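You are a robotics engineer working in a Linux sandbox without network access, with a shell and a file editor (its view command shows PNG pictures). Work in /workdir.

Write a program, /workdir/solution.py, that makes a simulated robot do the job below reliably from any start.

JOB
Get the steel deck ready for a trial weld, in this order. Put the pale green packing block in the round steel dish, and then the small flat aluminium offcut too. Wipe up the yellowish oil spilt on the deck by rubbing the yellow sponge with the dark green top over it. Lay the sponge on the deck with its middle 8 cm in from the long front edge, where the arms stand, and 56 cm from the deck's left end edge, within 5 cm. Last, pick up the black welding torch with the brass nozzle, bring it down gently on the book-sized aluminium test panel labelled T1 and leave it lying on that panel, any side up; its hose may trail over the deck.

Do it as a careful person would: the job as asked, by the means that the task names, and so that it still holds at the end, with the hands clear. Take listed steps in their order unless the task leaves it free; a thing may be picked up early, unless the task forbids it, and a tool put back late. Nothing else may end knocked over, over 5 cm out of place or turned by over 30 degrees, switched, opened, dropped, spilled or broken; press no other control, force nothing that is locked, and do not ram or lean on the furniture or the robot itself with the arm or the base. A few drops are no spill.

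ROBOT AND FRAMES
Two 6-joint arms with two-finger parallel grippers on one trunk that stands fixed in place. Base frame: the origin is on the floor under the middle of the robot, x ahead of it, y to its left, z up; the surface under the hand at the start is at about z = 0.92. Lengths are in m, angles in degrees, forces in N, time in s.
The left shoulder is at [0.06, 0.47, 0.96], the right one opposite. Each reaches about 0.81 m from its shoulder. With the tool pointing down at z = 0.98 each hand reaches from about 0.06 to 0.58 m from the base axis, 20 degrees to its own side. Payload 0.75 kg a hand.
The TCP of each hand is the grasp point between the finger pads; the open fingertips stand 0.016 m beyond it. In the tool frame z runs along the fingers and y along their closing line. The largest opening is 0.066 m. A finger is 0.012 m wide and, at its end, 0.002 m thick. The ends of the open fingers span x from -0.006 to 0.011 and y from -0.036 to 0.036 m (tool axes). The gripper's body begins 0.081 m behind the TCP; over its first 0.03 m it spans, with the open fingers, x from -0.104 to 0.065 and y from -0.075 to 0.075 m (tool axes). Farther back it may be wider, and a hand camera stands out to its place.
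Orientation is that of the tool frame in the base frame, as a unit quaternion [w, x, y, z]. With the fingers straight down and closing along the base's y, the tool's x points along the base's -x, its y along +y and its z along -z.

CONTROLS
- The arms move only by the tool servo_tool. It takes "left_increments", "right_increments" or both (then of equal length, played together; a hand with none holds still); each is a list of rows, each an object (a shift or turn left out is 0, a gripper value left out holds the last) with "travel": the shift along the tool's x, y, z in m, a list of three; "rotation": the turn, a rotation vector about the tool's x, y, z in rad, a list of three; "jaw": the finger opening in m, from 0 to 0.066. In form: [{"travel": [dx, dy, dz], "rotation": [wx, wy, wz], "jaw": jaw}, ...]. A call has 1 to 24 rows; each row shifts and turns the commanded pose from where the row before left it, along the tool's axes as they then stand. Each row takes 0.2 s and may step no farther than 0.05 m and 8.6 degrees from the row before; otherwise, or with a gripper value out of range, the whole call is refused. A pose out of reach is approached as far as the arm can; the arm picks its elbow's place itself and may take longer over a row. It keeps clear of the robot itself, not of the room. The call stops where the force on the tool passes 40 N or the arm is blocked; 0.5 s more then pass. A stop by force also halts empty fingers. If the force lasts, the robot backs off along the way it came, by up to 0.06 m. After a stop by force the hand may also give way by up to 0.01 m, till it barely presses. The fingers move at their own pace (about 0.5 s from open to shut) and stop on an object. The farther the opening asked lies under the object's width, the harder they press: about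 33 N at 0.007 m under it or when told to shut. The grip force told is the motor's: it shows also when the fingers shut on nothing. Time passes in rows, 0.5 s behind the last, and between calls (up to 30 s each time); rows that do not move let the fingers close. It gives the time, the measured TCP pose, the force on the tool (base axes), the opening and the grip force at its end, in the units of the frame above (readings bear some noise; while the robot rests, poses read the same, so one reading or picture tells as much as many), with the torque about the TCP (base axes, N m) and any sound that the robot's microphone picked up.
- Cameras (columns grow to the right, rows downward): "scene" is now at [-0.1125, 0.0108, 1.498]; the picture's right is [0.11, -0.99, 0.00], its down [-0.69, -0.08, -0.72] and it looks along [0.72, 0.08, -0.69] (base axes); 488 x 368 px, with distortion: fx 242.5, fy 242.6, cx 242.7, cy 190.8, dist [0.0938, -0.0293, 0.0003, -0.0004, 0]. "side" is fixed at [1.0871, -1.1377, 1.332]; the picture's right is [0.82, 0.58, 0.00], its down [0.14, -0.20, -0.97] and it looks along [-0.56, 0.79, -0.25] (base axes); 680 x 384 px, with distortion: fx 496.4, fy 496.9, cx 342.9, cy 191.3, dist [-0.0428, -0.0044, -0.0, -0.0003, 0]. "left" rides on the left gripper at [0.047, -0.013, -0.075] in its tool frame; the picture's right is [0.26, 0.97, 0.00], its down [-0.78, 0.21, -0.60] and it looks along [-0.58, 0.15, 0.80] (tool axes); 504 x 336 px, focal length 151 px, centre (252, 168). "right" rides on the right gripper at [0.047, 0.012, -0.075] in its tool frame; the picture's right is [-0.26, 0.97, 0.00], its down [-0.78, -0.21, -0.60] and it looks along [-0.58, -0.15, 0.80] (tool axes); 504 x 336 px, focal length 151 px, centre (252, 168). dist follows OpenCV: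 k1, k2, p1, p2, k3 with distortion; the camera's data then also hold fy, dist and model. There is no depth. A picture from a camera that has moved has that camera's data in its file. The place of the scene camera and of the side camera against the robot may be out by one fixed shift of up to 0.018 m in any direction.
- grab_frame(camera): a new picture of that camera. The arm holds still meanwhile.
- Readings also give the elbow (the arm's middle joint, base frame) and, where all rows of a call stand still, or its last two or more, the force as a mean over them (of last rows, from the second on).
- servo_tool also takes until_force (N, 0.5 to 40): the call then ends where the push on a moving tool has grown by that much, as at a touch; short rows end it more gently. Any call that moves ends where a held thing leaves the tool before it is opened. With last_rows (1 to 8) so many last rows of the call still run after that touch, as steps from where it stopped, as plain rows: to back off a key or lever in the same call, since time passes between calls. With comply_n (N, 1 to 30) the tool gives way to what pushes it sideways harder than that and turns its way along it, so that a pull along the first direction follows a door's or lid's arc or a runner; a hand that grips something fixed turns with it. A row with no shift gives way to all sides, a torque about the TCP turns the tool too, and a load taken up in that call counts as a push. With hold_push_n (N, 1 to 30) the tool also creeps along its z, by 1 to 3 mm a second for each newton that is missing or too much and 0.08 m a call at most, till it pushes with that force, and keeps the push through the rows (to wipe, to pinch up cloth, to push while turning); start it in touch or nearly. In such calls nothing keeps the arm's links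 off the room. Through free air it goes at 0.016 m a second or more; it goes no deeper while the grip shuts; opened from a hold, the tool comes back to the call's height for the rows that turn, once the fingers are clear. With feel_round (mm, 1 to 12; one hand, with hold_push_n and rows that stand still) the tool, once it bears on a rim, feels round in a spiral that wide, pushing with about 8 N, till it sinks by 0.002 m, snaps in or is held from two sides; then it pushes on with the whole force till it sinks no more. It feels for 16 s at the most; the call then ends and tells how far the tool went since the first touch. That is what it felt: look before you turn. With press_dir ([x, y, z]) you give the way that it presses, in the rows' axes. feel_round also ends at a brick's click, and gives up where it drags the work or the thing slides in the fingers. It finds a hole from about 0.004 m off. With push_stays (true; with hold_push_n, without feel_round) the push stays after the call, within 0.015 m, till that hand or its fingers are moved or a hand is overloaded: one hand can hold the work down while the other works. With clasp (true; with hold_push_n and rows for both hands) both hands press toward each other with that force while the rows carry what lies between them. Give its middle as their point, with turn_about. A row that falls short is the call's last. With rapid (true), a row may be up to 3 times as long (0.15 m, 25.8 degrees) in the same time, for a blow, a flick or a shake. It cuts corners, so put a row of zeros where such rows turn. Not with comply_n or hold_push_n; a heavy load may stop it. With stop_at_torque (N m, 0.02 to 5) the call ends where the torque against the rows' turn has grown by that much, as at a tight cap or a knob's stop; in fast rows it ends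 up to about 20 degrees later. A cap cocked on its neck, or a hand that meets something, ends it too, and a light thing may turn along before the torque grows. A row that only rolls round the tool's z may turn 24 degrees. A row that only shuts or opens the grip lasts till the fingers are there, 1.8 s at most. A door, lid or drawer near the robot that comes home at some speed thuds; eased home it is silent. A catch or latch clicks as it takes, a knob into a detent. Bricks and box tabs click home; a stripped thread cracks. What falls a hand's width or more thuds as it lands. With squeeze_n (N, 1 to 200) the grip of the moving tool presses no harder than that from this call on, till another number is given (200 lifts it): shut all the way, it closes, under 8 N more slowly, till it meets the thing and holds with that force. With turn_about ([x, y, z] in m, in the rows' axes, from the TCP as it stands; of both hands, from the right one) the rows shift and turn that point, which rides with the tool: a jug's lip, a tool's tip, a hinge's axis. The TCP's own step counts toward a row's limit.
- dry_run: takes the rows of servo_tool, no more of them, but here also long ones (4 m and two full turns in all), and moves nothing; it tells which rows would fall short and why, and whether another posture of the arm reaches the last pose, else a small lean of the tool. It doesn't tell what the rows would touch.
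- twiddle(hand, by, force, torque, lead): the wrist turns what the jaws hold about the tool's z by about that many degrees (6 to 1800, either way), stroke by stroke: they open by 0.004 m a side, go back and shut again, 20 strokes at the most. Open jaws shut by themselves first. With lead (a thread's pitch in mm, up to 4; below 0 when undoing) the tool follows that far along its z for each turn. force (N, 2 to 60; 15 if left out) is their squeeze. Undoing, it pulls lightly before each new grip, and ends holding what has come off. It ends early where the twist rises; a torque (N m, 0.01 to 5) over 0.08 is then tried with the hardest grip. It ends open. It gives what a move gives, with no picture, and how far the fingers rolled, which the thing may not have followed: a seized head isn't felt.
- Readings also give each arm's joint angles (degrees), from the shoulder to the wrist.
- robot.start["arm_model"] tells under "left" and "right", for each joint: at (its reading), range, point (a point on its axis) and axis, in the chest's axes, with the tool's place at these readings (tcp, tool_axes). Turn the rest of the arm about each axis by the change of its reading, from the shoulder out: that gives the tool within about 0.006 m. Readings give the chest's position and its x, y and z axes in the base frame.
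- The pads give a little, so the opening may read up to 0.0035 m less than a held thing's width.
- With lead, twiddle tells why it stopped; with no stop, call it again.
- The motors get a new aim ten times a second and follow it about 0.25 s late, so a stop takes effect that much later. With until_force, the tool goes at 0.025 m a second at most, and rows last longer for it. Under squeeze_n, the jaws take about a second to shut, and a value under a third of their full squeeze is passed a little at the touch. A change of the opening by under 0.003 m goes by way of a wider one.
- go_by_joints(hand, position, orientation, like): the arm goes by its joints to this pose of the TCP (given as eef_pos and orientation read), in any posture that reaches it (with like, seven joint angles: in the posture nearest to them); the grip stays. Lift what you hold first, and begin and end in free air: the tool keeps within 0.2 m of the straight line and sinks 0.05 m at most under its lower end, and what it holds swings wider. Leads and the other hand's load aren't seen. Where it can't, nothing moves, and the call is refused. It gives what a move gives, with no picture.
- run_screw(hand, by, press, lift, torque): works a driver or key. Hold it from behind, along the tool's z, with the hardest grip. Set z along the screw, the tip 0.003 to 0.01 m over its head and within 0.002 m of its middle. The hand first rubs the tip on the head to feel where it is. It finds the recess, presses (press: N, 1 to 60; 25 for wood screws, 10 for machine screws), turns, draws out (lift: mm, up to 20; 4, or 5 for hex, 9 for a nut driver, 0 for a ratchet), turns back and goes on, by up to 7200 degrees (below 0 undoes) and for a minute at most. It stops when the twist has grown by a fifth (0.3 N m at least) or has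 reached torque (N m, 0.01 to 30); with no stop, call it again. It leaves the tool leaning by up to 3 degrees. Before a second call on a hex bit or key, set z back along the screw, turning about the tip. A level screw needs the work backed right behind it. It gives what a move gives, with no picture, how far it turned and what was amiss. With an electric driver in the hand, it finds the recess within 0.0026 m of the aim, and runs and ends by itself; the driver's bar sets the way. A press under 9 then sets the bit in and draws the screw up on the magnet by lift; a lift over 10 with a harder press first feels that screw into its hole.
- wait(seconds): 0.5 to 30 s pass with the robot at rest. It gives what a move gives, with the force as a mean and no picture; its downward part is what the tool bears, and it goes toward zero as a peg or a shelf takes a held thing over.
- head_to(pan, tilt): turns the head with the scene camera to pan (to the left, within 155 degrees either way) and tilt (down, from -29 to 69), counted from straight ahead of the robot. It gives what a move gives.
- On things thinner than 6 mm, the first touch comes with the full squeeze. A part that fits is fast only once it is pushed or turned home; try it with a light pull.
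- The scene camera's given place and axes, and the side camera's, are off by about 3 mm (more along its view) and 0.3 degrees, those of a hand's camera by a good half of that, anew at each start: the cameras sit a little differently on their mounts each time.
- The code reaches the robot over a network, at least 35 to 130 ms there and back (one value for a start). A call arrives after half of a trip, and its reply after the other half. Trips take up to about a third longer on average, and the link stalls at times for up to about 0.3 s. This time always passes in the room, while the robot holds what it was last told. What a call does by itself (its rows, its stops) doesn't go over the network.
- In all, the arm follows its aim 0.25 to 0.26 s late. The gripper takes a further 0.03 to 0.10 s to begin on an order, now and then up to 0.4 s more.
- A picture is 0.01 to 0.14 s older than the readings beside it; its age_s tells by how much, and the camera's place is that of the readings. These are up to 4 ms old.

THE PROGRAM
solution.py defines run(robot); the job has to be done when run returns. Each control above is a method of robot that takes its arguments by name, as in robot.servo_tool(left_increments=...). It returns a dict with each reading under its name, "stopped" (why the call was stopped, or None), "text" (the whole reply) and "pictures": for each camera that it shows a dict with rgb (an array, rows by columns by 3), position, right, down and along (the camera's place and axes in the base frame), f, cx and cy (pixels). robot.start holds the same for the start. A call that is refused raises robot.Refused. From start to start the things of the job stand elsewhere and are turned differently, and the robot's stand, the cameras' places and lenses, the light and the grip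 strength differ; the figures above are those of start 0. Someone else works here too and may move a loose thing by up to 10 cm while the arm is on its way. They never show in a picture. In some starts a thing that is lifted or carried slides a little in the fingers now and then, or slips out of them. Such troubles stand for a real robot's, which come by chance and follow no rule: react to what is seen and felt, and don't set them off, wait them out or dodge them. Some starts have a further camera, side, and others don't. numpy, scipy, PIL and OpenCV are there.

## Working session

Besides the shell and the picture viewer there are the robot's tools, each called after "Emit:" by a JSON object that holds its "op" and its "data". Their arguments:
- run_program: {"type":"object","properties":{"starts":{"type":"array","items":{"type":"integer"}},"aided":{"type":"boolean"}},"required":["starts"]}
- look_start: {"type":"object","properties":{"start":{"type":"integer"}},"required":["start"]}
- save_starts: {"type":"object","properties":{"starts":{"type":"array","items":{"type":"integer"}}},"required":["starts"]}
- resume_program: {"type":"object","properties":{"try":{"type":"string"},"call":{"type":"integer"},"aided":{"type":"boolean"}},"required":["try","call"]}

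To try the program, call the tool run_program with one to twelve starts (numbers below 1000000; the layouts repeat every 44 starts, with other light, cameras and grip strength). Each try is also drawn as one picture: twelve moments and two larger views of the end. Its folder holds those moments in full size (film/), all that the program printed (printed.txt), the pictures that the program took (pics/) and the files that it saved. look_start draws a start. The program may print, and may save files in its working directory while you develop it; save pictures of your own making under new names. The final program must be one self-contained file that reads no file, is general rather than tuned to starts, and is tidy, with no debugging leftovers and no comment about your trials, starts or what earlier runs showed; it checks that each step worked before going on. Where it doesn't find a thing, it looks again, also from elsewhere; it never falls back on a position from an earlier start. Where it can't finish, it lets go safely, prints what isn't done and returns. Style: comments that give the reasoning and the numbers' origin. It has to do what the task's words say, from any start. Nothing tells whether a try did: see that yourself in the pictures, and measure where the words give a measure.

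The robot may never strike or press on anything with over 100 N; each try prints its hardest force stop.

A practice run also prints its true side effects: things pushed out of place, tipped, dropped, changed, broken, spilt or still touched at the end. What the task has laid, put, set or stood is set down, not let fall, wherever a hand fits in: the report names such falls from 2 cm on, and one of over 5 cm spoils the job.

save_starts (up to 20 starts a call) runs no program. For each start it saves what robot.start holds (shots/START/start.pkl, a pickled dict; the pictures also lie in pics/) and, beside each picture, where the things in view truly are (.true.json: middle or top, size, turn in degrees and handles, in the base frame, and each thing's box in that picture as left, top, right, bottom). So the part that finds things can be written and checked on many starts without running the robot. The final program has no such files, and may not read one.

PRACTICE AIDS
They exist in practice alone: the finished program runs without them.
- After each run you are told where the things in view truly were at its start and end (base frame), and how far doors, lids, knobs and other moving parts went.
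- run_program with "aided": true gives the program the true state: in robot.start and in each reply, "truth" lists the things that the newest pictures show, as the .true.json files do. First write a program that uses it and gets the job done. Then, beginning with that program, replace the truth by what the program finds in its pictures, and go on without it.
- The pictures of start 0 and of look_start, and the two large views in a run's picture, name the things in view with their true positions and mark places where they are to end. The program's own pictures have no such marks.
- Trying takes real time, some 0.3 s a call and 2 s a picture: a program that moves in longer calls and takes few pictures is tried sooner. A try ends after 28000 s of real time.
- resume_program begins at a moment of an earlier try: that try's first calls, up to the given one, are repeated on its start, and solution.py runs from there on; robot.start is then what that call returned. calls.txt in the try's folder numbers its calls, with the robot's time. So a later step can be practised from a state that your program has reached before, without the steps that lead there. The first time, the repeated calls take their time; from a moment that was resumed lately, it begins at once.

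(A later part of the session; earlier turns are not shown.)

```bash
cd /workdir && cat src/p7_plan* src/p9_job*
```

```text
# ---------------------------------------------------------------- choosing grips and places

# How a thing is taken: the opening beforehand, the share of its width that the
# fingers are told to close to, their force, how far their tips stay above the
# ground, the range of pitch and the most roll in degrees, and the places along it.
Hold = namedtuple("Hold", "jaw shut_to squeeze tip_rise pitches roll offsets")
HOLDS = {
    # Only at their very foot do the block's sloping sides give a hold, and a hard squeeze shoots it out.
    "block": Hold(0.058, 0.0, 8, 0.0, (0, 45), 0, (0.0,)),
    # A rolled hand would pass over the 6 mm offcut with one fingertip.
    "offcut": Hold(0.056, 0.0, 200, 0.0, (0, 45), 5, (0.0,)),
    # Squashed to 0.58 the foam pushes back with 7 N. The tips must not scrape when wiping.
    # It is as wide as the opening: well pitched fingers slide on, while steep or rolled ones tip it over.
    "sponge": Hold(JAW_OPEN, 0.58, 200, 0.011, (35, 55), 5, (0.0, -0.01, -0.02, -0.028)),
    "nozzle": Hold(0.05, 0.0, 200, 0.0, (0, 45), 15, (0.012,)),
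    # The trigger ends 30 mm ahead of the rings; a finger pitched further would press it.
    "torch": Hold(JAW_OPEN, 0.0, 200, 0.0, (0, 15), 20, (RINGS_AT[0],)),
    # Shut fingers that press on a thing from above.
    "top": Hold(0.0, 0.0, 200, 0.0, (0, 45), 0, (0.0,)),
}

# The gripper's body in tool axes, from the robot's description with 5 mm to spare.
BODY = np.vstack([lattice(np.linspace(-0.109, 0.07, 8), np.linspace(-0.08, 0.08, 7), (-0.076,)),
                  lattice((0.07,), np.linspace(-0.08, 0.08, 7), (-0.105, -0.135))])
# A finger is a wedge: points on its back, with y counted from its pad.
FINGER_BACK = np.array([(x, y, z) for y, z in ((0.002, 0.016), (0.012, 0.0), (0.025, -0.024), (0.04, -0.055))
                        for x in (-0.007, 0.009)])


def heights(things, points):
    """The height of what stands under each point. The one thing without a size is the round dish."""
    top = np.full(np.shape(points)[:-1], DECK_Z)
    for thing in things:
        if thing.size is None:
            radius = np.linalg.norm((points - thing.point)[..., :2], axis=-1)
            z = np.interp(radius, (DISH_FLOOR_RADIUS, DISH_RIM_RADIUS, DISH_RIM_RADIUS + 0.006),
                          (DISH_FLOOR_Z, DISH_RIM_Z, DISH_RIM_Z), right=DECK_Z)
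        else:
            z = np.where(thing.inside(points) > -0.003, thing.point[2] + thing.size[2], DECK_Z)
        top = np.maximum(top, z)
    return top


def excess(amount, unit):
    """A cost that is nothing up to zero, and grows from there with the square."""
    return (np.maximum(amount, 0.0) / unit) ** 2


def footprint(size, margin=0.0):
    return lattice(np.linspace(-1, 1, 7) * (size[0] / 2 + margin), np.linspace(-1, 1, 5) * (size[1] / 2 + margin))


def facing(side, pose):
    """The pose of a thing whose ends are alike, with the yaw that points away from this shoulder."""
    outward = bearing(pose.point - SHOULDER[side])
    return Pose(pose.point, outward + wrap(pose.yaw - outward, np.pi), pose.size)


class Grip:
    """How a hand stands to a thing. Kept from pick to place, it sets the thing down level."""

    def __init__(self, name, side, pitch, roll=0.0, offset=0.0):
        self.name, self.side, self.hold = name, side, HOLDS[name]
        self.pitch, self.roll, self.offset = pitch, roll, offset

    def fingers(self, jaw):
        return np.vstack([(FINGER_BACK + (0, jaw / 2, 0)) * (1, sign, 1) for sign in (1, -1)])

    def axes(self, yaw):
        return tool_axes(yaw, self.pitch, self.roll)

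    def point(self, pose, jaw):
        """The TCP that puts the fingertips at their height over the thing's foot, and neither below it."""
        axes = self.axes(0.0)
        lower_tip = -(self.fingers(jaw) @ axes[2]).min()
        return pose.place((self.offset, 0.0, max(lower_tip, TIP_BEYOND_TCP + self.hold.tip_rise)))

    def squared(self):
        """The grip once the thing is lifted: flat sides turn square to the pads."""
        return self.leant(0.0, -self.roll)

    def leant(self, pitch, roll=0.0):
        return Grip(self.name, self.side, self.pitch + pitch, self.roll + roll, self.offset)

    def strain(self, spots, yaw, things, size=None):
        """How awkward it is to take a thing at these spots, or to put one of this size there.

        About 1 is easy; infinite is out of reach or would run into something.
        """
        jaw = self.hold.jaw if size is None else min(size[1] + 0.008, JAW_OPEN)
        axes, frame = self.axes(yaw), Pose(np.zeros(3), yaw)
        tcp = self.point(frame, jaw)
        bulk = np.vstack([BODY, self.fingers(jaw)]) @ axes.T + tcp
        if size is not None:
            bulk = np.vstack([bulk, frame.place(footprint(size))])
        spots = np.atleast_2d(spots)
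        span, bend = stretch(self.side, spots + tcp, axes), wrist_bend(self.side, spots + tcp, axes)
        outward = spots - SHOULDER[self.side]
        twist = np.abs(wrap(yaw - np.arctan2(outward[:, 1], outward[:, 0])))
        # With the fingers in line with the forearm, the wrist flips over and runs into its end stops.
        reached = (span < FULL_STRETCH) & (bend > 0.17) & (twist < 2.6)
        clash = np.full(len(spots), np.inf)
        if reached.any():
            bulk = spots[reached, None] + bulk
            clash[reached] = (heights(things, bulk) - bulk[..., 2]).max(1)
        cost = ((self.pitch / 0.45) ** 2 + 2 * abs(self.roll) / np.radians(max(self.hold.roll, 5)) + 60 * max(-self.offset, 0)
                + excess(span - EASY_STRETCH, 0.03) + excess(0.35 - bend, 0.1) + 0.2 * twist ** 2 + np.maximum(clash, 0) / 0.005)
        return np.where(clash < 0.01, cost, np.inf)


def grips_for(name, pose, things):
    """Ways to take a thing, easiest first: (strain, grip, the pose with the hand's yaw).

    Of each hand and pitch, only the plain grip and the easiest rolled or shifted one are kept.
    """
    hold, ways = HOLDS[name], {}
    for side in SIDES:
        if gap(pose.point, SHOULDER[side]) > FULL_STRETCH + WRIST_TO_TCP + 0.03:
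            continue
        faced = pose if name in ("torch", "nozzle") else facing(side, pose)
        for pitch, roll, offset in lattice(np.arange(hold.pitches[0], hold.pitches[1] + 1, 5),
                                           np.arange(-hold.roll, hold.roll + 1, 5), hold.offsets):
            grip = Grip(name, side, np.radians(pitch), np.radians(roll), offset)
            strain, kind = float(grip.strain(faced.point, faced.yaw, things)[0]), (side, pitch, roll != 0 or offset < 0)
            if strain < ways.get(kind, [np.inf])[0]:
                ways[kind] = (strain, grip, faced)
    return sorted(ways.values(), key=lambda way: way[0])


def easiest(grip, size, places, things):
    """Of some (spots, yaw, drawbacks) places, the one where a thing of this size is put most easily: (cost, pose)."""
    best = (np.inf, None)
    for spots, yaw, drawbacks in places:
        costs = drawbacks + grip.strain(spots, yaw, things, size)
        if costs.min() < best[0]:
            best = (costs.min(), Pose(np.atleast_2d(spots)[costs.argmin()], yaw, size))
    return best


def wipe_path(grip, size, oil, things):
    """Poses of the sponge that take it over all of the oil: (cost, poses)."""
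    middle = (oil.min(0) + oil.max(0)) / 2
    best = (np.inf, None)
    for yaw in bearing(middle - SHOULDER[grip.side]) + np.radians(np.arange(-90, 91, 15)):
        frame = Pose(middle, yaw)
        # The sponge's ends go 18 mm past the oil, for what the cameras and the
        # arm are off. The strokes go sideways till its middle is at the oil's edge.
        half = np.abs(frame.local(oil)).max(0)
        along, across = max(half[0] + 0.018 - size[0] / 2, 0.008), max(half[1], 0.025)
        turns = [(0, 0), (0, 1), (0, -1), (1, -1), (1, 1), (-1, 1), (-1, -1), (1, -1), (1, 1), (0, 1), (0, -1),
                 (-1, -1), (-1, 1), (0, 0)]
        shares = np.linspace(1, 0, 6)
        cost, poses = 0.0, []
        for u, v in turns:
            # A stroke is cut short where it would leave the reach or meet something.
            spots = frame.place(shares[:, None] * (u * along, v * across, 0.0))
            strain = grip.strain(spots, yaw, things, size) + 10 * (1 - shares)
            cost += strain.min() / len(turns)
            poses.append(Pose(spots[strain.argmin()], yaw, size))
        if cost < best[0]:
            best = (cost, poses)
    return best


# ---------------------------------------------------------------- the job

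SPONGE_GOAL = (0.08, -0.56, 0.0)    # from the deck's front left corner, as the job says


class Job(Cell):
    """Each step does one move from a new survey, and returns True once it sees that its work is done."""

    def __init__(self, robot):
        super().__init__(robot)
        self.mishap = None          # where a hand was when something last went wrong
        self.torch_tries = 0

    def insist(self, step, *args, rounds=10):
        for _ in range(rounds):
            try:
                if step(*args):
                    return True
            except Setback as setback:
                print("Trying again:", setback)
                self.mishap = next((arm.point for arm in self.arms.values() if not arm.parked), None)
                self.let_go()
        return False

    # ---- the block and the offcut

    def search_offcut(self):
        """The head camera barely shows the offcut, so a hand looks: where it should be, then round about."""
        panel = self.known["panel"]
        hints = [self.known.pop("offcut").point] if "offcut" in self.known else []
        hints += [point for point in (self.mishap, panel.point) if point is not None]
        around = [hint + 0.11 * heading(yaw) for hint in hints for yaw in panel.yaw + np.arange(6) * np.pi / 3]
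        for spot in hints + around:
            side = nearer_side(spot)
            # The picture is widest along the closing line, so that goes along the panel.
            axes = tool_axes(facing(side, Pose(spot, panel.yaw + np.pi / 2)).yaw)
            arm = self.use(side)
            arm.travel(drawn_in(side, at_height(spot, PANEL_Z + 0.12), axes), axes, JAW_OPEN)
            if self.sight(arm, "offcut", spot):
                return
        raise Setback("can't see the offcut")

    def to_dish(self, grip):
        """The easiest place in the dish, with its cost: the block goes to one side, the offcut in the room beside it."""
        middle = at_height(self.known["dish"].point, DISH_FLOOR_Z)
        if grip.name == "block":
            places = [(middle + np.outer((0.016, -0.016), heading(yaw + np.pi / 2)), yaw, 0.0)
                      for yaw in np.radians(np.arange(0, 360, 20))]
            return easiest(grip.squared(), BLOCK_SIZE, places, self.things("block"))
        block = Pose(at_height(self.known["block"].point, DISH_FLOOR_Z), self.known["block"].yaw)
        along, across, _ = block.local(middle)
        # 45 mm between their middles leaves room for a finger. On top of the block is the last resort.
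        spots = block.place([(along, np.copysign(0.045, across), 0), (along, np.copysign(0.04, across), 0), (0, 0, BLOCK_SIZE[2])])
        places = [(spots, block.yaw + flip, np.array([0.0, 1.0, 2 * RELAY_COST])) for flip in (0, np.pi)]
        return easiest(grip.squared(), OFFCUT_SIZE, places, self.things("offcut"))

    def in_dish(self, name):
        return gap(self.known[name].point, self.known["dish"].point) < DISH_FLOOR_RADIUS

    def put_in_dish(self, name):
        self.survey("panel", "dish", *{name} - {"offcut"})
        if name == "offcut" and (name not in self.known or self.mishap is not None):
            self.search_offcut()
        self.mishap = None
        # One that has fallen in is taken again and set down, if the fingers fit round it.
        if self.in_dish(name) and (name in self.finished or not grips_for(name, self.known[name], self.things(name))):
            return True

        def onward(grip):
            return self.to_dish(grip)[0]

        self.finished.discard(name)
        grip, by_relay = self.take(name, onward)
        grip, arm = grip.squared(), self.arms[grip.side]
        cost, pose = self.to_dish(grip)
        for _ in range(3):
            if pose is None or cost > by_relay:
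                break
            # The camera looks ahead of the fingers; from a little behind, it shows the whole dish.
            self.carry(grip, Pose(pose.place((-0.07 * np.sin(grip.pitch), 0, 0)), pose.yaw, pose.size))
            view = arm.look()
            if not (self.sight(arm, "dish", view=view) or self.glance("dish")):
                break
            if name == "offcut":
                self.sight(arm, "block", self.known["dish"].point, view)
            cost, better = self.to_dish(grip)
            if better is not None and cost <= by_relay + 2 and gap(better.point, pose.point) < 0.04:
                self.set_down(grip, better)
                self.finished.add(name)
                if name == "block":
                    return bool(self.sight(arm, name)) and self.in_dish(name)
                # Bright on bright steel, the offcut may not show. Then the spot where it touched down counts.
                view = arm.look()
                self.sight(arm, "dish", view=view)
                self.sight(arm, name, view=view, reach=0.015)
                return self.in_dish(name)
            pose = better
        self.stage(grip, self.held_size, onward)
        return False

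    # ---- the sponge

    def nudge_sponge(self):
        """Pushes with shut fingers a sponge that can't stay as it lies.

        One on its side is tipped over, green up. One that is too far off to be
        taken crosswise is swung round till it points at the shoulder.
        """
        side = nearer_side(self.known["sponge"].point)
        arm, outward = self.use(side), bearing(self.known["sponge"].point - SHOULDER[side])
        axes = tool_axes(outward, np.radians(35))
        arm.travel(drawn_in(side, self.known["sponge"].point + 0.1 * UP - 0.06 * heading(outward), axes), axes, JAW_OPEN)
        sponge = self.sight_again(arm, "sponge")
        if sponge.size == SPONGE_ON_SIDE:
            # It topples once its upper edge has gone 30 mm.
            tips = [sponge.place((0.0, across, 0.052)) for across in (0.05, 0.02, -0.005, -0.025)]
        else:
            sponge = facing(side, sponge)
            askew = wrap(sponge.yaw - outward)
            if abs(askew) < 0.4:
                raise Setback("the sponge is out of reach")
            # Pushed 30 mm from its middle, it pivots about as far on the other side. A tip
            # 10 mm above the deck pushes it too low to tip it over.
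            pivot, flank = np.array([-0.03, 0.0, 0.0]), np.copysign(sponge.size[1] / 2, askew)
            tips = [sponge.place((0.03, flank + np.copysign(0.02, flank), 0.01))]
            for swung in np.linspace(0, np.clip(askew, -0.9, 0.9), 4):
                tips.append(Pose(sponge.place(pivot), sponge.yaw - swung).place((0.03, flank, 0.01) - pivot))
        points = np.array(tips) - TIP_BEYOND_TCP * axes[:, 2]
        arm.go(points[0] + 0.04 * UP, axes, 0.0, 0.02)
        arm.go(points[0], stride=0.01)
        arm.settle(points[0], 0.003)
        for step in np.diff(points, axis=0):
            if arm.shift(step, 0.006):
                break
        arm.shift(0.01 * UP + (points[-2] - points[-1]) / 2, 0.015)

    def wipe(self, grip, size):
        """Rubs the held sponge over the oil until the head camera sees none left."""
        arm = self.arms[grip.side]
        spill = self.oil + self.head_error
        middle, left_over = spill.mean(0), spill
        for _ in range(4):
            _, poses = wipe_path(grip, size, left_over, self.things())
            if poses is None:
                break
            self.carry(grip, poses[0])
            start, axes = grip.point(poses[0], arm.jaw), grip.axes(poses[0].yaw)
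            arm.go(start + 0.015 * UP, axes, stride=0.01)
            arm.lower(start[2])
            for pose in poses[1:]:
                arm.move(at_height(grip.point(pose, arm.jaw), arm.point[2]), axes, stride=0.012,
                         hold_push_n=3, press_dir=(-UP @ arm.aim_axes).tolist())
            # 0.18 m toward its own side, the hand is out of the head camera's way. It avoids having to
            # go high. So near the shoulder it must stand steeper, which dips one end of the sponge.
            aside = min((middle + (ahead, np.copysign(0.18, SHOULDER[grip.side][1]), 0) for ahead in (0, 0.03, 0.06, 0.09)),
                        key=lambda spot: self.ceiling(middle, spot))
            steeper = max(grip.pitch - np.radians(35), 0.0)
            self.carry(grip.leant(-steeper), Pose(aside, poses[0].yaw), 0.025 + steeper * size[0] / 2)
            view = self.head_view()
            # A streak too thin for full colour still comes to a quarter of it.
            traces = [spots for spots in oil_spots(view, middle, (0.12, 0.12), 0.04)
                      if np.linalg.norm(spill - spots.mean(0), axis=1).min() < 0.02]
            if not traces and view.look_up(spill)[1].mean() > 0.9:
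                self.finished.add("oil")
                self.carry(grip, poses[0])
                return
            left_over = np.vstack(traces or [spill])

    def wipe_and_lay(self):
        self.survey("oil", "sponge")
        goal, size = self.corner.place(SPONGE_GOAL), self.known["sponge"].size
        # On its side it wipes just as well, but it is to end lying flat.
        if ("sponge" in self.finished and size == SPONGE_ON_SIDE
                or not grips_for("sponge", self.known["sponge"], self.things("sponge"))):
            self.nudge_sponge()
            return False
        # The job allows 50 mm; the rest is for the camera's error.
        if {"oil", "sponge"} <= self.finished and gap(self.known["sponge"].point, goal) < 0.03:
            return True

        def to_goal(grip):
            spots = goal + np.array([off * heading(yaw) for off in (0.0, 0.012, 0.024) for yaw in np.arange(6) * np.pi / 3])
            places = [(spots, yaw, 150 * np.linalg.norm(spots - goal, axis=1)) for yaw in np.radians(np.arange(0, 360, 20))]
            return easiest(grip.squared(), size, places, self.things("sponge"))

        costs = {}

        def onward(grip):
            key = (grip.side, grip.pitch, grip.offset, "oil" in self.finished)
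            if key not in costs:
                costs[key] = to_goal(grip)[0]
                if "oil" not in self.finished:
                    rubbing, _ = wipe_path(grip.squared(), size, self.oil + self.head_error, self.things("sponge"))
                    costs[key] = rubbing + min(costs[key], 3 * RELAY_COST)
            # Taken near its end, or askew by its upper edge, it would work loose in the rubbing.
            return costs[key] + ("oil" not in self.finished) * (200 * abs(grip.offset) + 60 * abs(grip.roll))

        def drawback(spots):
            """It is the hardest of the things to take, and belongs at its goal only after the wiping."""
            return RELAY_COST + 20.0 * ("oil" not in self.finished) * (np.linalg.norm(spots - goal, axis=1) < 0.065)

        self.finished.discard("sponge")
        grip, by_relay = self.take("sponge", onward, drawback)
        fit_to_wipe, grip, size = onward(grip) <= by_relay, grip.squared(), self.held_size
        if "oil" not in self.finished and fit_to_wipe:
            self.wipe(grip, size)
        _, pose = to_goal(grip)
        if "oil" in self.finished and pose is not None:
            self.carry(grip, pose)
            self.set_down(grip, pose)
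            self.finished.add("sponge")
        else:
            self.stage(grip, size, onward, drawback)
        return False

    # ---- the torch

    def panel_spots(self):
        return self.known["panel"].place(lattice(np.arange(-0.12, 0.121, 0.005), np.arange(-0.07, 0.071, 0.005), PANEL_SIZE[2:]))

    def torch_margins(self, spots, yaw):
        """How far inside the panel the rings, the torch's middle and its nozzle's root are, with the handle at these spots."""
        return [self.known["panel"].inside(spots + Pose(np.zeros(3), yaw).place(local))
                for local in (RINGS_AT, TORCH_MIDDLE_AT, NOZZLE_ROOT_AT)]

    def draw_torch_near(self):
        """Lifts the nozzle a little, draws the torch in by it, and lays the nozzle on the panel.

        That brings the handle within reach. Also, taken by the handle, the torch may turn nozzle
        down in the fingers, and a nozzle that was still on the deck would plough the light panel along.
        """
        panel, torch, spots = self.known["panel"], self.known["torch"], self.panel_spots()
        pulls = (spots - self.known["nozzle"].point) * (1, 1, 0)
        rings = torch.place(RINGS_AT) + pulls - SHOULDER[nearer_side(torch.point)]
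        # The nozzle is to lie well inside. The handle trails behind as it now points: there it
        # should take an upright hand, as it does up to 0.5 m from the shoulder, and stay off the panel.
        drawback = (excess(0.05 - panel.inside(spots), 0.01) + 10 * np.linalg.norm(pulls, axis=1)
                    + excess(np.hypot(rings[:, 0], rings[:, 1]) - 0.5, 0.03)
                    + excess(panel.inside(torch.place((-HANDLE_SIZE[0] / 2, 0, 0)) + pulls) + 0.01, 0.01))
        grip, _ = self.take("nozzle")
        del self.known["torch"]
        _, pose = easiest(grip, NOZZLE_SIZE, [(spots, self.arms[grip.side].yaw, drawback)], [panel])
        if pose is None:
            raise Setback("the panel is out of reach")
        self.carry(grip, pose, 0.035)           # the neck slopes down from the nozzle, and must clear the panel too
        self.set_down(grip, pose)

    def torch_places(self, torch, spring_back):
        """Places that keep the torch on the panel, also once the hose has taken back that share of the turn."""
        spots, places = self.panel_spots(), []
        for swing in np.radians(np.arange(-70, 71, 5)):
            drawback = abs(swing)
            for share in (1, 1 - spring_back):
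                rings, middle, nozzle = self.torch_margins(spots, torch.yaw + share * swing)
                # The handle must bear. The light nozzle should too, but may stand out over the edge.
                drawback = (drawback + excess(0.015 - rings, 0.01) + excess(0.06 - middle, 0.025)
                            + np.clip(0.02 - nozzle, 0, 0.05) / 0.025)
            best = np.argsort(drawback)[:10]
            places.append((spots[best], torch.yaw + swing, drawback[best]))
        return places

    def lay_torch(self):
        self.survey("panel", "torch", "nozzle")
        torch = self.known["torch"]
        rings, middle, nozzle = self.torch_margins(torch.point, torch.yaw)
        if "torch" in self.finished and rings > -0.01 and middle > 0.025 and (nozzle > -0.01 or self.torch_tries > 1):
            return True
        self.finished.discard("torch")
        ways = grips_for("torch", torch, self.things("torch", "nozzle"))
        if not ways or ways[0][0] > 6.5 or max(middle, self.known["panel"].inside(self.known["nozzle"].point)) < 0.005:
            self.draw_torch_near()
            return False
        grip, _ = self.take("torch")
        arm = self.arms[grip.side]
        del self.known["nozzle"]
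        held = Pose(arm.point, arm.yaw)
        places = self.torch_places(held, 0.8 if self.torch_tries else 0.4)
        # The round handle may be rolled a little on the way.
        options = [grip.leant(0.0, roll) for roll in np.radians((-15, 0, 15))]
        (_, pose), grip = min(((easiest(option, HANDLE_SIZE, places, self.things()), option) for option in options),
                              key=lambda way: way[0][0] + 4 * abs(way[1].roll - grip.roll))
        if pose is None:
            raise Setback("the panel is out of reach")
        # Turned too far and back again, the torch drags the hose round, which then has less to spring back.
        # It goes with its nozzle raised by 5 degrees, and lands with that 2 degrees down, so that nothing drops.
        beyond = np.clip(wrap(pose.yaw - held.yaw), -0.6, 0.6)
        for stop in (Pose(pose.place((0, 0.1 * beyond, 0)), pose.yaw + beyond), pose):
            self.carry(grip.leant(np.radians(-5)), stop, 0.04)
        self.set_down(grip.leant(np.radians(2)), pose)
        self.finished.add("torch")
        self.torch_tries += 1
        return False


def run(robot):
    job = Job(robot)
    steps = [("put the block in the dish", job.put_in_dish, "block"),
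             ("put the offcut in the dish", job.put_in_dish, "offcut"),
             ("wipe up the oil and lay the sponge down", job.wipe_and_lay),
             ("lay the torch on the panel", job.lay_torch)]
    try:
        while steps and job.insist(*steps[0][1:]):
            steps.pop(0)
    except robot.Refused as refusal:
        print("A call was refused:", refusal)
    job.let_go()
    for words, *_ in steps:
        print("Not done:", words)
    if not steps:
        print("All done.")
```

```bash
cd /workdir && cat src/p8_cell*
```

```text
# ---------------------------------------------------------------- knowing where things are, and moving them

RELAY_COST = 4.0                # setting a thing down to take it anew, in units of Grip.strain
HEAD_POSES = ((0, 48), (25, 45), (-25, 45), (0, 60), (0, 33))       # pan and tilt; the first shows the whole deck
# The least score that counts as a find, midway between those of true and of chance matches.
ENOUGH = {"panel": 0.38, "dish": 0.42, "block": 0.55, "offcut": 0.72, "sponge": 0.72, "torch": 0.28}


class Cell:
    """The robot and what it knows of the deck."""

    def __init__(self, robot):
        self.robot = robot
        self.arms = {side: Arm(robot, side) for side in SIDES}
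        self.known = {}             # name: pose
        self.head_corner = None     # the deck's front left corner, where the head camera saw it
        self.oil = None             # points of the spill, where the head camera saw them
        self.finished = set()       # the things that were last set down at their goal, and the oil once gone
        self.held_size = None       # of the thing last grasped, as it lay
        self.failed_grips = []      # since the last one that held
        self.overview = None        # the head camera's last picture with the arms parked
        self.by_head = {}           # where that camera, uncorrected, saw things that haven't been handled since
        self.head_errors = []       # from there to where a hand saw them

    def things(self, *without):
        return [pose for name, pose in self.known.items() if name not in without]

    def level_at(self, points):
        """The height of what a thing lies on at these points."""
        z = np.full(np.shape(points)[:-1], DECK_Z)
        if "panel" in self.known:
            z[self.known["panel"].inside(points) > 0] = PANEL_Z
        if "dish" in self.known:
            z[np.linalg.norm((points - self.known["dish"].point)[..., :2], axis=-1) < DISH_RIM_RADIUS] = DISH_FLOOR_Z
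        return z[()]

    def ground(self, points):
        """The same, but with the floor where they are off the deck's front edge."""
        return self.level_at(points) * (self.corner.local(points)[..., 0] > 0.01)

    def find(self, view, name, near=(0.5, 0.0), reach=0.75):
        """A thing's pose in a view, or None; and what the view tells of the hand's error."""
        if name == "nozzle":
            torch = self.known["torch"]
            return find_nozzle(view, torch, self.level_at(torch.place(NOZZLE_AT))), None
        if name in ("panel", "dish"):
            score, pose = find_panel(view, self.corner) if name == "panel" else find_dish(view, near, reach)
            return (pose if score > ENOUGH[name] else None), None
        finder = {"block": find_block, "offcut": partial(find_offcut, ground=self.ground),
                  "sponge": find_sponge, "torch": find_torch}[name]
        best = (ENOUGH[name], None, None)
        by_dish = "dish" in self.known and gap(near, self.known["dish"].point) < reach + DISH_FLOOR_RADIUS
        for z in (DECK_Z, PANEL_Z) + ((DISH_FLOOR_Z,) if by_dish and name in ("block", "offcut") else ()):
            score, pose, *error = finder(view, z, near, reach)
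            if pose is not None and (z == DISH_FLOOR_Z) == (self.level_at(pose.point) == DISH_FLOOR_Z):
                score -= 0.15 * (z != self.level_at(pose.point))
                if score > best[0]:
                    best = (score, pose, error[0] if error else None)
        return best[1:]

    def head_view(self):
        view = View(self.robot.grab_frame(camera="scene")["pictures"]["scene"])
        view.eye += self.head_error
        for arm in self.arms.values():
            arm.hide_in(view)
        return view.balance()

    @property
    def head_error(self):
        return np.median(self.head_errors or [np.zeros(3)], axis=0)

    @property
    def corner(self):
        return Pose(self.head_corner.point + self.head_error, self.head_corner.yaw)

    def find_deck(self):
        """Looks for the deck's corner, which may lie outside the picture until the head is turned."""
        for pan, tilt in HEAD_POSES:
            self.robot.head_to(pan=pan, tilt=tilt)
            corner = find_corner(self.head_view())
            if corner is not None:
                self.head_corner = Pose(corner.point - self.head_error, corner.yaw)
                return
        raise Setback("can't see the deck's edges")

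    def survey(self, *needed):
        """Parks the arms and looks over the deck, from other head poses too while something needed is missing."""
        for arm in self.arms.values():
            arm.park()
        if self.head_corner is None:
            self.find_deck()
        self.by_head = {}
        for pan, tilt in HEAD_POSES:
            self.robot.head_to(pan=pan, tilt=tilt)
            view = self.head_view()
            if (pan, tilt) == HEAD_POSES[0]:
                self.overview = view
            for name in ("panel", "dish", "block", "sponge", "torch", "nozzle"):
                if name not in self.by_head and (name != "nozzle" or "torch" in self.by_head):
                    pose, _ = self.find(view, name)
                    if pose is not None:
                        self.known[name], self.by_head[name] = pose, pose.point - self.head_error
            if self.oil is None:
                # A spill is some 45 cm2; small patches of its colour are the fringes of other things.
                spills = [spots for spots in oil_spots(view, (0.5, 0.0), (0.25, 0.6), 0.06) if len(spots) > 100]
                self.oil = spills[0] - self.head_error if spills else None
            if self.oil is not None:
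                self.by_head["oil"] = self.oil
            missing = [name for name in needed if name not in self.by_head]
            if not missing:
                if (pan, tilt) != HEAD_POSES[0]:
                    self.robot.head_to(pan=HEAD_POSES[0][0], tilt=HEAD_POSES[0][1])
                return
        raise Setback("can't see the " + " or the ".join(missing))

    def glance(self, name):
        """Looks for a thing with the head, past the arms as they stand; returns its pose, or None."""
        pose, _ = self.find(self.head_view(), name)
        if pose is not None:
            self.known[name] = pose
        return pose

    def sight(self, arm, name, near=None, view=None, reach=0.13):
        """Looks from the hand for a thing that may have been moved by 0.1 m; returns its pose, or None."""
        near = self.known[name].point if near is None else near
        pose, error = self.find(view or arm.look(), name, near, reach)
        if pose is None:
            return None
        self.known[name] = pose
        if name == "sponge":                    # its outline is large and crisp enough to tell the lean
            arm.error += error
        # The head camera is off by up to 18 mm and the hand by 10; more means that the thing was moved.
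        seen = self.by_head.pop(name, None)
        if seen is not None and gap(seen, pose.point) < 0.035:
            self.head_errors.append(at_height(pose.point - seen, 0.0))
        return pose

    def sight_again(self, arm, name):
        # Seen end on, the offcut may vanish in the glare. The last look then stands, and the grip tells the rest.
        if self.sight(arm, name) is None and name != "offcut":
            raise Setback(f"the {name} isn't where it was")
        return self.known[name]

    def use(self, side):
        self.arms[SIDES[side == SIDES[0]]].park()
        return self.arms[side]

    def take(self, name, onward=None, drawback=None):
        """Grasps a thing. onward(grip) tells what the next move would then cost; for drawback, see relay_places.

        Returns the grip, and the cost above which the thing had better be set down and taken anew.
        """
        relays = self.relay_places(name, self.known[name].size, self.known[name].point, onward, drawback) if onward else []
        for _ in range(4):
            size, things = self.known[name].size, self.things(name)
            best = (np.inf, None, None, None)
            for strain, grip, pose in grips_for(name, self.known[name], things):
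                # Leant another way, the hand also sees the thing from elsewhere.
                strain += sum(0.5 * (failed.side == grip.side and abs(failed.pitch - grip.pitch) < 0.2)
                              for failed in self.failed_grips)
                if strain < best[0]:
                    by_relay = RELAY_COST + easiest(grip.squared(), size, relays, things)[0]
                    cost = strain + (min(onward(grip), by_relay) if onward else 0.0)
                    best = min(best, (cost, grip, pose, by_relay), key=lambda way: way[0])
            _, grip, planned, by_relay = best
            if grip is None:
                raise Setback(f"the {name} is out of reach")
            self.failed_grips.append(grip)
            arm, axes = self.use(grip.side), grip.axes(planned.yaw)
            arm.travel(grip.point(planned, grip.hold.jaw) - 0.075 * axes[:, 2], axes, JAW_OPEN)
            pose = self.sight_again(arm, name)
            if gap(pose.point, planned.point) < 0.03 and abs(wrap(pose.yaw - planned.yaw, np.pi)) < 0.2:
                self.close_in(arm, grip, planned.yaw)
                self.failed_grips = []
                return grip, by_relay
            self.failed_grips.pop()
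        raise Setback(f"the {name} doesn't stay in one place")

    def close_in(self, arm, grip, yaw):
        """Comes down on a thing that the hand has in sight, aiming anew on the way, and shuts on it."""
        name, hold = grip.name, grip.hold

        def aim():
            seen = self.known[name]
            pose = Pose(seen.point, yaw + wrap(seen.yaw - yaw, np.pi), seen.size)
            return pose, grip.point(pose, hold.jaw), grip.axes(pose.yaw)

        # The sponge leaves the open fingers 3 mm a side, so it needs more looks, and closer ones.
        for back in (0.055, 0.035, 0.026) if name == "sponge" else (0.05,):
            before, point, axes = aim()
            arm.go(point - back * axes[:, 2], axes, stride=0.015)
            arm.settle(point - back * axes[:, 2], 0.0015, slack=0.0 if name == "sponge" else 0.01)
            if gap(self.sight_again(arm, name).point, before.point) > 0.02:
                raise Setback(f"the {name} has moved")
        pose, point, axes = aim()
        if name == "sponge":
            for back in (0.024, 0.017, 0.009, 0.0):
                arm.settle(point - back * axes[:, 2], 0.0015, 3)
                # Open fingers read 0.2 N at most, unless one has caught an edge and the sponge is rolling between them.
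                if arm.grip_force > 0.45 and back:
                    raise Setback("a finger has caught the sponge's edge")
        else:
            above = point + (0.012 + min(pose.size[2], 0.016)) * UP
            arm.go(above, axes, hold.jaw, 0.01)
            arm.settle(above, slack=0.005)
            arm.lower(point[2], 7.0)
        if arm.point[2] > point[2] + 0.011:
            raise Setback(f"the fingers didn't get down round the {name}")
        arm.shut(hold.shut_to * pose.size[1], hold.squeeze, pose)
        self.held_size = self.known.pop(name).size
        self.by_head.pop(name, None)
        # The pads give, so the opening may read 3.5 mm under the width.
        if not hold.shut_to and not -0.005 < arm.jaw - pose.size[1] < 0.003:
            raise Setback(f"the fingers have a poor hold of the {name}")

    def drag_free(self, name):
        """Presses on a thing that has fallen where the fingers don't get round it, and slides it to where they do."""
        thing, things = self.known[name], self.things(name)
        ways = grips_for("top", Pose(thing.point + thing.size[2] * UP, thing.yaw), things)
        if not ways:
            raise Setback(f"the {name} is out of reach")
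        _, grip, top = ways[0]
        arm, axes = self.use(grip.side), grip.axes(top.yaw)
        arm.travel(grip.point(top, 0.0) - 0.06 * axes[:, 2], axes, JAW_OPEN)
        thing = self.sight_again(arm, name)
        best = (np.inf, None)
        for shift in [way * heading(yaw) for way in (0.015, 0.03, 0.05, 0.08) for yaw in np.arange(12) * np.pi / 6]:
            moved = Pose(thing.point + shift, thing.yaw, thing.size)
            moved.point[2] = self.ground(moved.point)
            under = moved.place(footprint(thing.size, 0.008))
            # It is to end no higher than it lies, and flat on one level.
            if DECK_Z <= moved.point[2] <= thing.point[2] and (self.ground(under) == moved.point[2]).all():
                strains = [strain for strain, _, _ in grips_for(name, moved, things)] + [np.inf]
                best = min(best, (strains[0] + 20 * np.linalg.norm(shift), shift), key=lambda way: way[0])
        if best[1] is None:
            raise Setback(f"the {name} is hemmed in")
        point = grip.point(Pose(thing.point + thing.size[2] * UP, top.yaw), 0.0)
        arm.go(point + 0.025 * UP, axes, 0.0, 0.01)
        arm.settle(point + 0.025 * UP, 0.003, slack=0.005)
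        arm.lower(point[2])
        goal = arm.point + best[1]
        arm.shift(-0.004 * UP)                  # some 8 N, and the tips grip it better than the steel does
        arm.shift(best[1], 0.006)
        arm.settle(goal, 0.004, slack=0.03)
        arm.rise(arm.point[2] + 0.03, 0.01)
        self.known[name] = Pose(at_height(thing.point + best[1], self.level_at(thing.point + best[1])), thing.yaw, thing.size)
        self.failed_grips = []

    def ceiling(self, start, end):
        """The height of the tallest thing that a load would pass over on this straight way."""
        return heights(self.things(), np.linspace(start, end, 30)[:, None] + footprint((0.12, 0.12))).max()

    def carry(self, grip, pose, clearance=0.025):
        """Takes the held thing to above a pose. It goes low and gently, in case it slips."""
        arm = self.arms[grip.side]
        point, axes = grip.point(pose, arm.jaw), grip.axes(pose.yaw)
        z = max(self.ceiling(arm.point, point), pose.point[2]) + point[2] - pose.point[2] + clearance
        arm.rise(z, 0.01)
        arm.go(drawn_in(arm.side, at_height(point, z + 0.012), axes), axes, stride=0.015)      # 12 mm for the sag
        arm.rise(z - 0.008, 0.01)

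    def set_down(self, grip, pose):
        """Lowers the held thing from above a pose till it touches, and lets go."""
        arm = self.arms[grip.side]
        point, axes = grip.point(pose, arm.jaw), grip.axes(pose.yaw)
        ground = heights(self.things(), pose.place(footprint(pose.size, 0.02))).max()
        above = at_height(point, max(ground, pose.point[2]) + point[2] - pose.point[2] + 0.018)
        arm.go(above, axes, stride=0.01)
        arm.settle(above, 0.003, slack=0.008)
        arm.lower(point[2])
        if arm.point[2] > point[2] + 0.018:
            raise Setback(f"the {grip.name} met something on its way down")
        self.known[grip.name] = Pose(pose.point + at_height(arm.point - point, 0.0), pose.yaw, pose.size)
        arm.release(min(pose.size[1] + 0.008, JAW_OPEN))

    def relay_places(self, name, size, near, onward, drawback):
        """Places on bare deck from which a hand can take a thing for what is next, with what that would cost.

        onward(grip) is the cost of that next move, and drawback(spots) counts against some places.
        """
        things, view, (least, most) = self.things(name), self.overview, HOLDS[name].pitches
        options = [Grip(name, side, np.radians(pitch)) for side in SIDES for pitch in np.arange(least, most + 1, 10)]
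        costs = np.minimum([onward(option) for option in options], 100.0)
        options = [(cost, option) for cost, option in zip(costs, options) if cost < costs.min() + 6]
        cluttered = ((np.abs(view.green) > 0.06) | (view.light < 0.5)).astype(np.float32)      # tools and hose
        oil = np.zeros((0, 3)) if self.oil is None or "oil" in self.finished else self.oil[::10] + self.head_error
        everywhere = lattice(np.arange(0.24, 0.56, 0.015), np.arange(-0.5, 0.4, 0.015), (DECK_Z,))
        places = []
        for yaw in np.radians(np.arange(0, 180, 15)):
            frame = Pose(np.zeros(3), yaw, size)
            area = everywhere[:, None] + frame.place(footprint(size, 0.015))
            spots = everywhere[(heights(things, area).max(1) == DECK_Z) & (self.corner.local(area)[..., 0].min(1) > 0.015)
                               & (sample(cluttered, view.project(area)).max(1) < 0.5)]
            # The next hand's fingers open to 20 mm beside it, and both hands may be 10 mm off.
            cost = sum(3.0 * (heights(things, spots[:, None] + frame.place(footprint(size, room))).max(1) > DECK_Z)
                       for room in (0.021, 0.027, 0.033))
            cost += 3 * np.linalg.norm(spots - near, axis=1) + (drawback(spots) if drawback else 0.0)
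            cost += 4 * (frame.inside(oil - spots[:, None]) > -0.012).any(1)
            taking = np.full(len(spots), np.inf)
            for next_cost, option in options:
                outward = np.arctan2(*(spots - SHOULDER[option.side])[:, 1::-1].T)
                for way in (yaw, yaw + np.pi):
                    faced = np.abs(wrap(way - outward)) < 1.45
                    taking[faced] = np.minimum(taking[faced], next_cost + option.strain(spots[faced], way, things))
            usable = taking < np.inf
            places += [(spots[usable], way, (cost + taking)[usable]) for way in (yaw, yaw + np.pi) if usable.any()]
        return places

    def stage(self, grip, size, onward, drawback=None):
        """Sets the held thing down where a hand can take it easily for what is next."""
        places = self.relay_places(grip.name, size, self.arms[grip.side].point, onward, drawback)
        _, pose = easiest(grip, size, places, self.things())
        if pose is None:
            raise Setback(f"no free place to set the {grip.name} down")
        self.carry(grip, pose)
        self.set_down(grip, pose)

    def let_go(self):
        """Whatever a hand still holds is brought down till it rests; then the hands open and rise."""
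        for arm in self.arms.values():
            if arm.load is not None:
                arm.load = None
                arm.lower(self.level_at(arm.point) + TIP_BEYOND_TCP + 0.01)
            if not arm.parked:
                arm.release()
```

```bash
cd /workdir && cat src/p1_view.py src/p2_solid.py
```

```text
# ---------------------------------------------------------------- pictures

def blur(image, sigma):
    return cv2.GaussianBlur(image, (0, 0), sigma)


def grow(mask, pixels):
    disc = cv2.getStructuringElement(cv2.MORPH_ELLIPSE, (2 * pixels + 1, 2 * pixels + 1))
    return cv2.dilate(mask.astype(np.uint8), disc) > 0


def filled_hull(shape, pixels):
    """A mask of the convex outline of some (column, row) pairs."""
    mask = np.zeros(shape, np.uint8)
    hull = cv2.convexHull(np.clip(np.rint(pixels * 8), -80000, 80000).astype(np.int32))
    cv2.fillConvexPoly(mask, hull, 1, shift=3)
    return mask > 0


def blobs(mask, least):
    """The connected parts of a mask that have at least so many pixels, largest first."""
    count, labels, stats, _ = cv2.connectedComponentsWithStats(mask.astype(np.uint8))
    order = sorted(range(1, count), key=lambda i: -stats[i, cv2.CC_STAT_AREA])
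    return [labels == i for i in order if stats[i, cv2.CC_STAT_AREA] >= least]


def sample(image, pixels):
    """Bilinear values at an array of (column, row) pairs; zero outside the image."""
    flat = np.asarray(pixels, np.float32).reshape(-1, 2)
    columns = 1024                              # remap takes maps of limited height only
    padded = np.resize(flat, (-(-len(flat) // columns), columns, 2))
    values = cv2.remap(image, padded, None, cv2.INTER_LINEAR)
    values = values.reshape((-1,) + image.shape[2:])[:len(flat)]
    return values.reshape(np.shape(pixels)[:-1] + image.shape[2:])


class View:
    """A picture with its camera, in colours that are measured against the grey deck."""

    def __init__(self, picture):
        self.rgb = np.asarray(picture["rgb"], np.float32)
        self.eye = np.array(picture["position"], float)
        self.axes = np.array([picture["right"], picture["down"], picture["along"]], float)
        self.focal = np.array([picture["f"], picture.get("fy", picture["f"])], float)
        self.centre = np.array([picture["cx"], picture["cy"]]) - 0.5    # to pixel indices
        self.dist = np.array(picture.get("dist", np.zeros(5)), float)
        self.hidden = np.zeros(self.rgb.shape[:2], bool)
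        self.tcp = None                         # a hand's camera: the point it errs about

    def balance(self):
        """Takes out exposure and colour cast; most of what is lit near the robot is bare metal."""
        x, y = np.meshgrid(np.arange(0.25, 0.8, 0.005), np.arange(-0.6, 0.6, 0.005))
        pixels, seen = self.look_up(np.stack([x, y, np.full_like(x, DECK_Z)], -1))
        colours = sample(self.rgb, pixels[seen]) if seen.sum() > 50 else self.rgb[~self.hidden]
        lit = colours[(colours.max(1) > 80) & (colours.max(1) < 245)]
        lit = lit if len(lit) > 50 else colours + 1
        white = np.median(lit / lit[:, 1:2], axis=0) * np.median(lit[:, 1])
        red, green, blue = np.moveaxis(blur(self.rgb, 0.7) / white.astype(np.float32), 2, 0)
        self.glare = (self.rgb.max(2) >= 250) & (self.rgb.min(2) >= 185)     # nearly white, so its tint is false
        self.light = (self.rgb / white.astype(np.float32)).mean(2)
        self.value = np.maximum(np.maximum(red, green), blue)
        self.green = (green - red) * ~self.glare
        self.yellow = (green - blue) * ~self.glare
        return self

    def nudged(self, error):
        """Eye and axes once the hand is leant about x and y through its TCP and raised."""
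        lean = turn([error[0], error[1], 0.0])
        return self.tcp + lean @ (self.eye - self.tcp) + error[2] * UP, self.axes @ lean.T

    def project(self, points, error=None):
        eye, axes = (self.eye, self.axes) if error is None else self.nudged(error)
        local = (np.asarray(points) - eye) @ axes.T
        flat = local[..., :2] / np.maximum(local[..., 2:], 1e-3)
        if self.dist.any():
            # The tangential terms come to under a fifth of a pixel. The polynomial
            # folds back far outside the picture, hence the cap on the radius.
            r2 = np.minimum((flat ** 2).sum(-1, keepdims=True), 2.2)
            flat = flat * (1 + self.dist[0] * r2 + self.dist[1] * r2 ** 2 + self.dist[4] * r2 ** 3)
        return flat * self.focal + self.centre

    def look_up(self, points, error=None):
        """The points' pixels, and which of them are in the picture and not behind the robot."""
        pixels = self.project(points, error)
        rows, columns = self.hidden.shape
        seen = (pixels >= 1).all(-1) & (pixels <= (columns - 2, rows - 2)).all(-1)
        index = np.where(seen[..., None], np.rint(pixels), 0).astype(int)
        return pixels, seen & ~self.hidden[index[..., 1], index[..., 0]]

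    def rays(self, pixels):
        flat = (np.asarray(pixels, float) - self.centre) / self.focal
        if self.dist.any():
            flat = cv2.undistortPoints(flat.reshape(-1, 1, 2), np.eye(3), self.dist).reshape(flat.shape)
        return flat @ self.axes[:2] + self.axes[2]

    def on_level(self, pixels, z):
        """Where the pixels' rays meet the level at height z; far away if they don't."""
        rays = self.rays(pixels)
        return self.eye + rays * (z - self.eye[2]) / np.minimum(rays[..., 2:], -1e-3)

    def hide(self, points, margin):
        """Marks the convex outline of these points as not showing the deck."""
        points = np.asarray(points)
        points = points[(points - self.eye) @ self.axes[2] > 0.005]
        if len(points) >= 3:
            self.hidden |= grow(filled_hull(self.hidden.shape, self.project(points)), margin)


class Map:
    """A view's level at some height, seen from straight above on a regular grid."""

    def __init__(self, view, middle, half, cell):
        self.cell = cell
        self.origin = np.array(middle, float) - (half[0], half[1], 0.0)
        rows, columns = np.indices((int(2 * half[0] / cell) + 1, int(2 * half[1] / cell) + 1))
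        self.points = self.origin + cell * np.stack([rows, columns, 0 * rows], -1)
        pixels, self.seen = view.look_up(self.points)
        self.pixels = pixels.astype(np.float32)

    def of(self, image):
        return cv2.remap(image, self.pixels, None, cv2.INTER_LINEAR, borderMode=cv2.BORDER_REPLICATE)

    def cells(self, points):
        """(column, row) pairs of points, as sample takes them."""
        return ((np.asarray(points) - self.origin) / self.cell)[..., 1::-1]


# A finger's bulk in tool axes, y counted outward from its pad; fitted round its outline in the picture.
FINGER_BULK = np.array([(x, y, z) for z, xs, ys in ((0.017, (-0.007, 0.008), (0.0, 0.004)),
                                                    (-0.03, (-0.012, 0.016), (0.0, 0.042)),
                                                    (-0.06, (-0.022, 0.021), (0.0, 0.07)))
                        for x in xs for y in ys])


def finger_bulks(jaw):
    return [(FINGER_BULK + (0, jaw / 2, 0)) * (1, sign, 1) for sign in (1, -1)]


# ---------------------------------------------------------------- the block and the sponge

# How far a hand's lean (about x and y) and height may be from what is believed.
HAND_DOUBT = np.array([0.045, 0.045, 0.004])

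BLOCK_SHAPE = np.vstack([oblong(*BLOCK_SIZE[:2]), oblong(BLOCK_SIZE[0], 0.028, BLOCK_SIZE[2])])     # its sides lean inward
FOAM_HEIGHT = 0.025             # the rest of the sponge is its green layer
SPONGE_ON_SIDE = (SPONGE_SIZE[0], SPONGE_SIZE[2], 0.066)        # it bears 3 mm outside what shows of its sides


def sponge_slice(bottom, top, quarters):
    """A layer of the sponge once it is rolled by so many quarter turns. At -1 the green faces its left."""
    points = np.vstack([oblong(*SPONGE_SIZE[:2], z - SPONGE_SIZE[2] / 2, 0.007) for z in (bottom, top)])
    return points @ turn([quarters * np.pi / 2, 0, 0]).T + (SPONGE_SIZE, SPONGE_ON_SIDE)[quarters % 2][2] / 2 * UP


def coloured_patches(view):
    """What may be the block or the sponge: (name, its green patch, the yellow foam that borders on that).

    Against the deck, the block is about half as much yellower as it is greener,
    the sponge's top 0.8 times as much, and the torch's teal rings hardly at all.
    At a grazing angle the sponge's top pales to the block's tint; its foam still tells.
    """
    least = 8 if view.tcp is None else 40
    shade = np.maximum(view.value, 0.3)             # divided by this, colours are alike in light and shade
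    greenness = view.green / shade * ~view.hidden
    yellow = (view.yellow / shade > 0.28) & (greenness < 0.065) & (view.green > -0.6 * view.yellow) & ~view.hidden
    foams, blank = blobs(yellow, least // 2), np.zeros_like(yellow)
    for patch in blobs(greenness > 0.065, least):
        strong = patch & (view.green >= np.median(view.green[patch]))
        tint = np.median(view.yellow[strong]) / np.median(view.green[strong])
        depth, near = np.median(greenness[strong]), grow(patch, 2)
        foam = np.any([blank] + [foam for foam in foams if (foam & near).any()], axis=0)
        # A little under half the colour's strength marks the outline however soft the picture is.
        for core in blobs(patch & (greenness > 0.4 * np.median(greenness[patch])), least)[:1]:
            if 0.2 < tint < 0.66 and 0.08 < depth < 0.27 and foam.sum() < 0.25 * patch.sum():
                # A lamp's glare may wash out its top, and leave only its sides in colour.
                yield "block", core | filled_hull(core.shape, np.argwhere(core)[:, ::-1]) & grow(view.glare, 1), blank
            elif 0.2 < tint and (foam.any() or 0.55 < tint < 1.3 and depth > 0.16):
                yield "sponge", core, foam
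    for foam in foams:
        if foam.sum() > 8 * least:
            yield "sponge", blank, foam


def outline_of(view, patch):
    """Pixels round a patch, without those where the robot or the picture's frame cuts it."""
    fine = cv2.resize(blur(patch.astype(np.float32), 0.7), None, fx=3, fy=3) > 0.5
    contours, _ = cv2.findContours(fine.astype(np.uint8), cv2.RETR_EXTERNAL, cv2.CHAIN_APPROX_NONE)
    if not contours:
        return np.zeros((0, 2))
    pixels = (max(contours, key=len)[::3, 0] + 0.5) / 3 - 0.5
    cut = grow(view.hidden, 2)
    cut[:2] = cut[-2:] = cut[:, :2] = cut[:, -2:] = True
    index = np.rint(pixels).astype(int)
    return pixels[~cut[index[:, 1], index[:, 0]]]


def hull_distance(corners, pixels):
    """How far each pixel lies outside (positive) the convex outline of the corners."""
    hull = corners[cv2.convexHull(corners.astype(np.float32), returnPoints=False)[:, 0]]
    sides = np.roll(hull, -1, 0) - hull
    normals = sides[:, ::-1] * (1, -1) / (np.linalg.norm(sides, axis=1, keepdims=True) + 1e-9)
    return (pixels @ normals.T - (hull * normals).sum(1)).max(1)


def overlap(view, corners, patch):
    """The share that a patch and the convex outline of these pixels have in common."""
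    drawn = filled_hull(patch.shape, corners) & ~view.hidden
    return (drawn & patch).sum() / (drawn | patch).sum()


def fit_shape(view, parts, size, z):
    """Fits a thing that stands at height z. Its parts are pairs of a patch and the convex shape that makes it.

    Seen from a hand, the known size and the perspective also tell how the hand
    truly leans and how high it is. Returns a score (the overlap of shapes and
    patches, less a toll on an unlikely error), the pose and that error of the hand.
    """
    patches, shapes = zip(*parts)
    outlines = [outline_of(view, patch) for patch in patches]
    if min(map(len, outlines)) < 8:
        return 0.0, None, None
    middle = view.on_level(np.argwhere(patches[0]).mean(0)[::-1], z + shapes[0][:, 2].mean())
    # Neighbouring outline pixels err together, so they count as about 40 findings.
    weight = min(1.0, np.sqrt(40 / sum(map(len, outlines)))) / 0.6
    free = 3 if view.tcp is None else 6

    def corners(q):
        return [view.project(Pose((q[0], q[1], z), q[2]).place(shape), q[3:] if len(q) > 3 else None) for shape in shapes]

    def misfit(q):
        off = np.hstack(list(map(hull_distance, corners(q), outlines)))
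        return np.r_[weight * off / (1 + (off / 1.5) ** 2) ** 0.25, q[3:] / HAND_DOUBT[:len(q) - 3]]

    scale = np.r_[0.002, 0.002, 0.05, HAND_DOUBT / 3]
    lopsided = abs(shapes[-1][:, 1].mean()) > 0.001
    fits = [least_squares(misfit, (middle[0], middle[1], yaw), x_scale=scale[:3], max_nfev=15)
            for yaw in np.arange(8 if lopsided else 4) * np.pi / 4]
    # A hand's lean can make the wrong way round look best at first, so the runner-up is followed too.
    fits = [least_squares(misfit, np.r_[fit.x, np.zeros(free - 3)], x_scale=scale[:free], max_nfev=30)
            for fit in sorted(fits, key=lambda fit: fit.cost)[:1 if view.tcp is None else 3]]
    q = min(fits, key=lambda fit: fit.cost).x
    error = np.r_[q[3:], np.zeros(6 - free)]
    score = np.mean([overlap(view, drawn, patch) for drawn, patch in zip(corners(q), patches)])
    return score - 0.01 * ((error / HAND_DOUBT) ** 2).sum(), Pose((q[0], q[1], z), q[2], size), error


def best_fit(view, options, z, near, reach):
    """The best of some (parts, size) options that lie within reach of a point: (score, pose, hand error)."""
    best = (0.0, None, None)
    for parts, size in options:
        if best[0] < 0.85 and gap(view.on_level(np.argwhere(parts[0][0]).mean(0)[::-1], z + size[2] / 2), near) < reach:
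            best = max(best, fit_shape(view, parts, size, z), key=lambda fit: fit[0])
    return best


def find_block(view, z, near, reach):
    patches = [patch for name, patch, _ in coloured_patches(view) if name == "block"]
    shapes = [BLOCK_SHAPE]
    if z == DISH_FLOOR_Z:
        # The dish mirrors the block's colour, but far more dimly than its lit faces show it.
        patches = [blobs(patch & (view.green > 0.5 * np.percentile(view.green[patch], 95)), 1)[0] for patch in patches]
        shapes.append(BLOCK_SHAPE[4:])
    return best_fit(view, [([(patch, shape)], BLOCK_SIZE) for patch in patches for shape in shapes], z, near, reach)


def find_sponge(view, z, near, reach):
    """Fits its whole outline, and that of the layer that faces the camera. After a fall it may lie any way up."""
    options = []
    for name, green, foam in coloured_patches(view):
        if name != "sponge":
            continue
        whole = ~grow(~grow(green | foam, 2), 2)
        layers = {"green": (green, FOAM_HEIGHT, SPONGE_SIZE[2]), "foam": (foam, 0.0, FOAM_HEIGHT)}
        for quarters, layer in ((0, "green"), (-1, "green"), (-1, "foam"), (2, "foam")):
            patch, bottom, top = layers[layer]
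            parts = [(whole, sponge_slice(0.0, SPONGE_SIZE[2], quarters)), (patch, sponge_slice(bottom, top, quarters))]
            options.append((parts, SPONGE_ON_SIDE if quarters % 2 else SPONGE_SIZE))
    return best_fit(view, options, z, near, reach)
```

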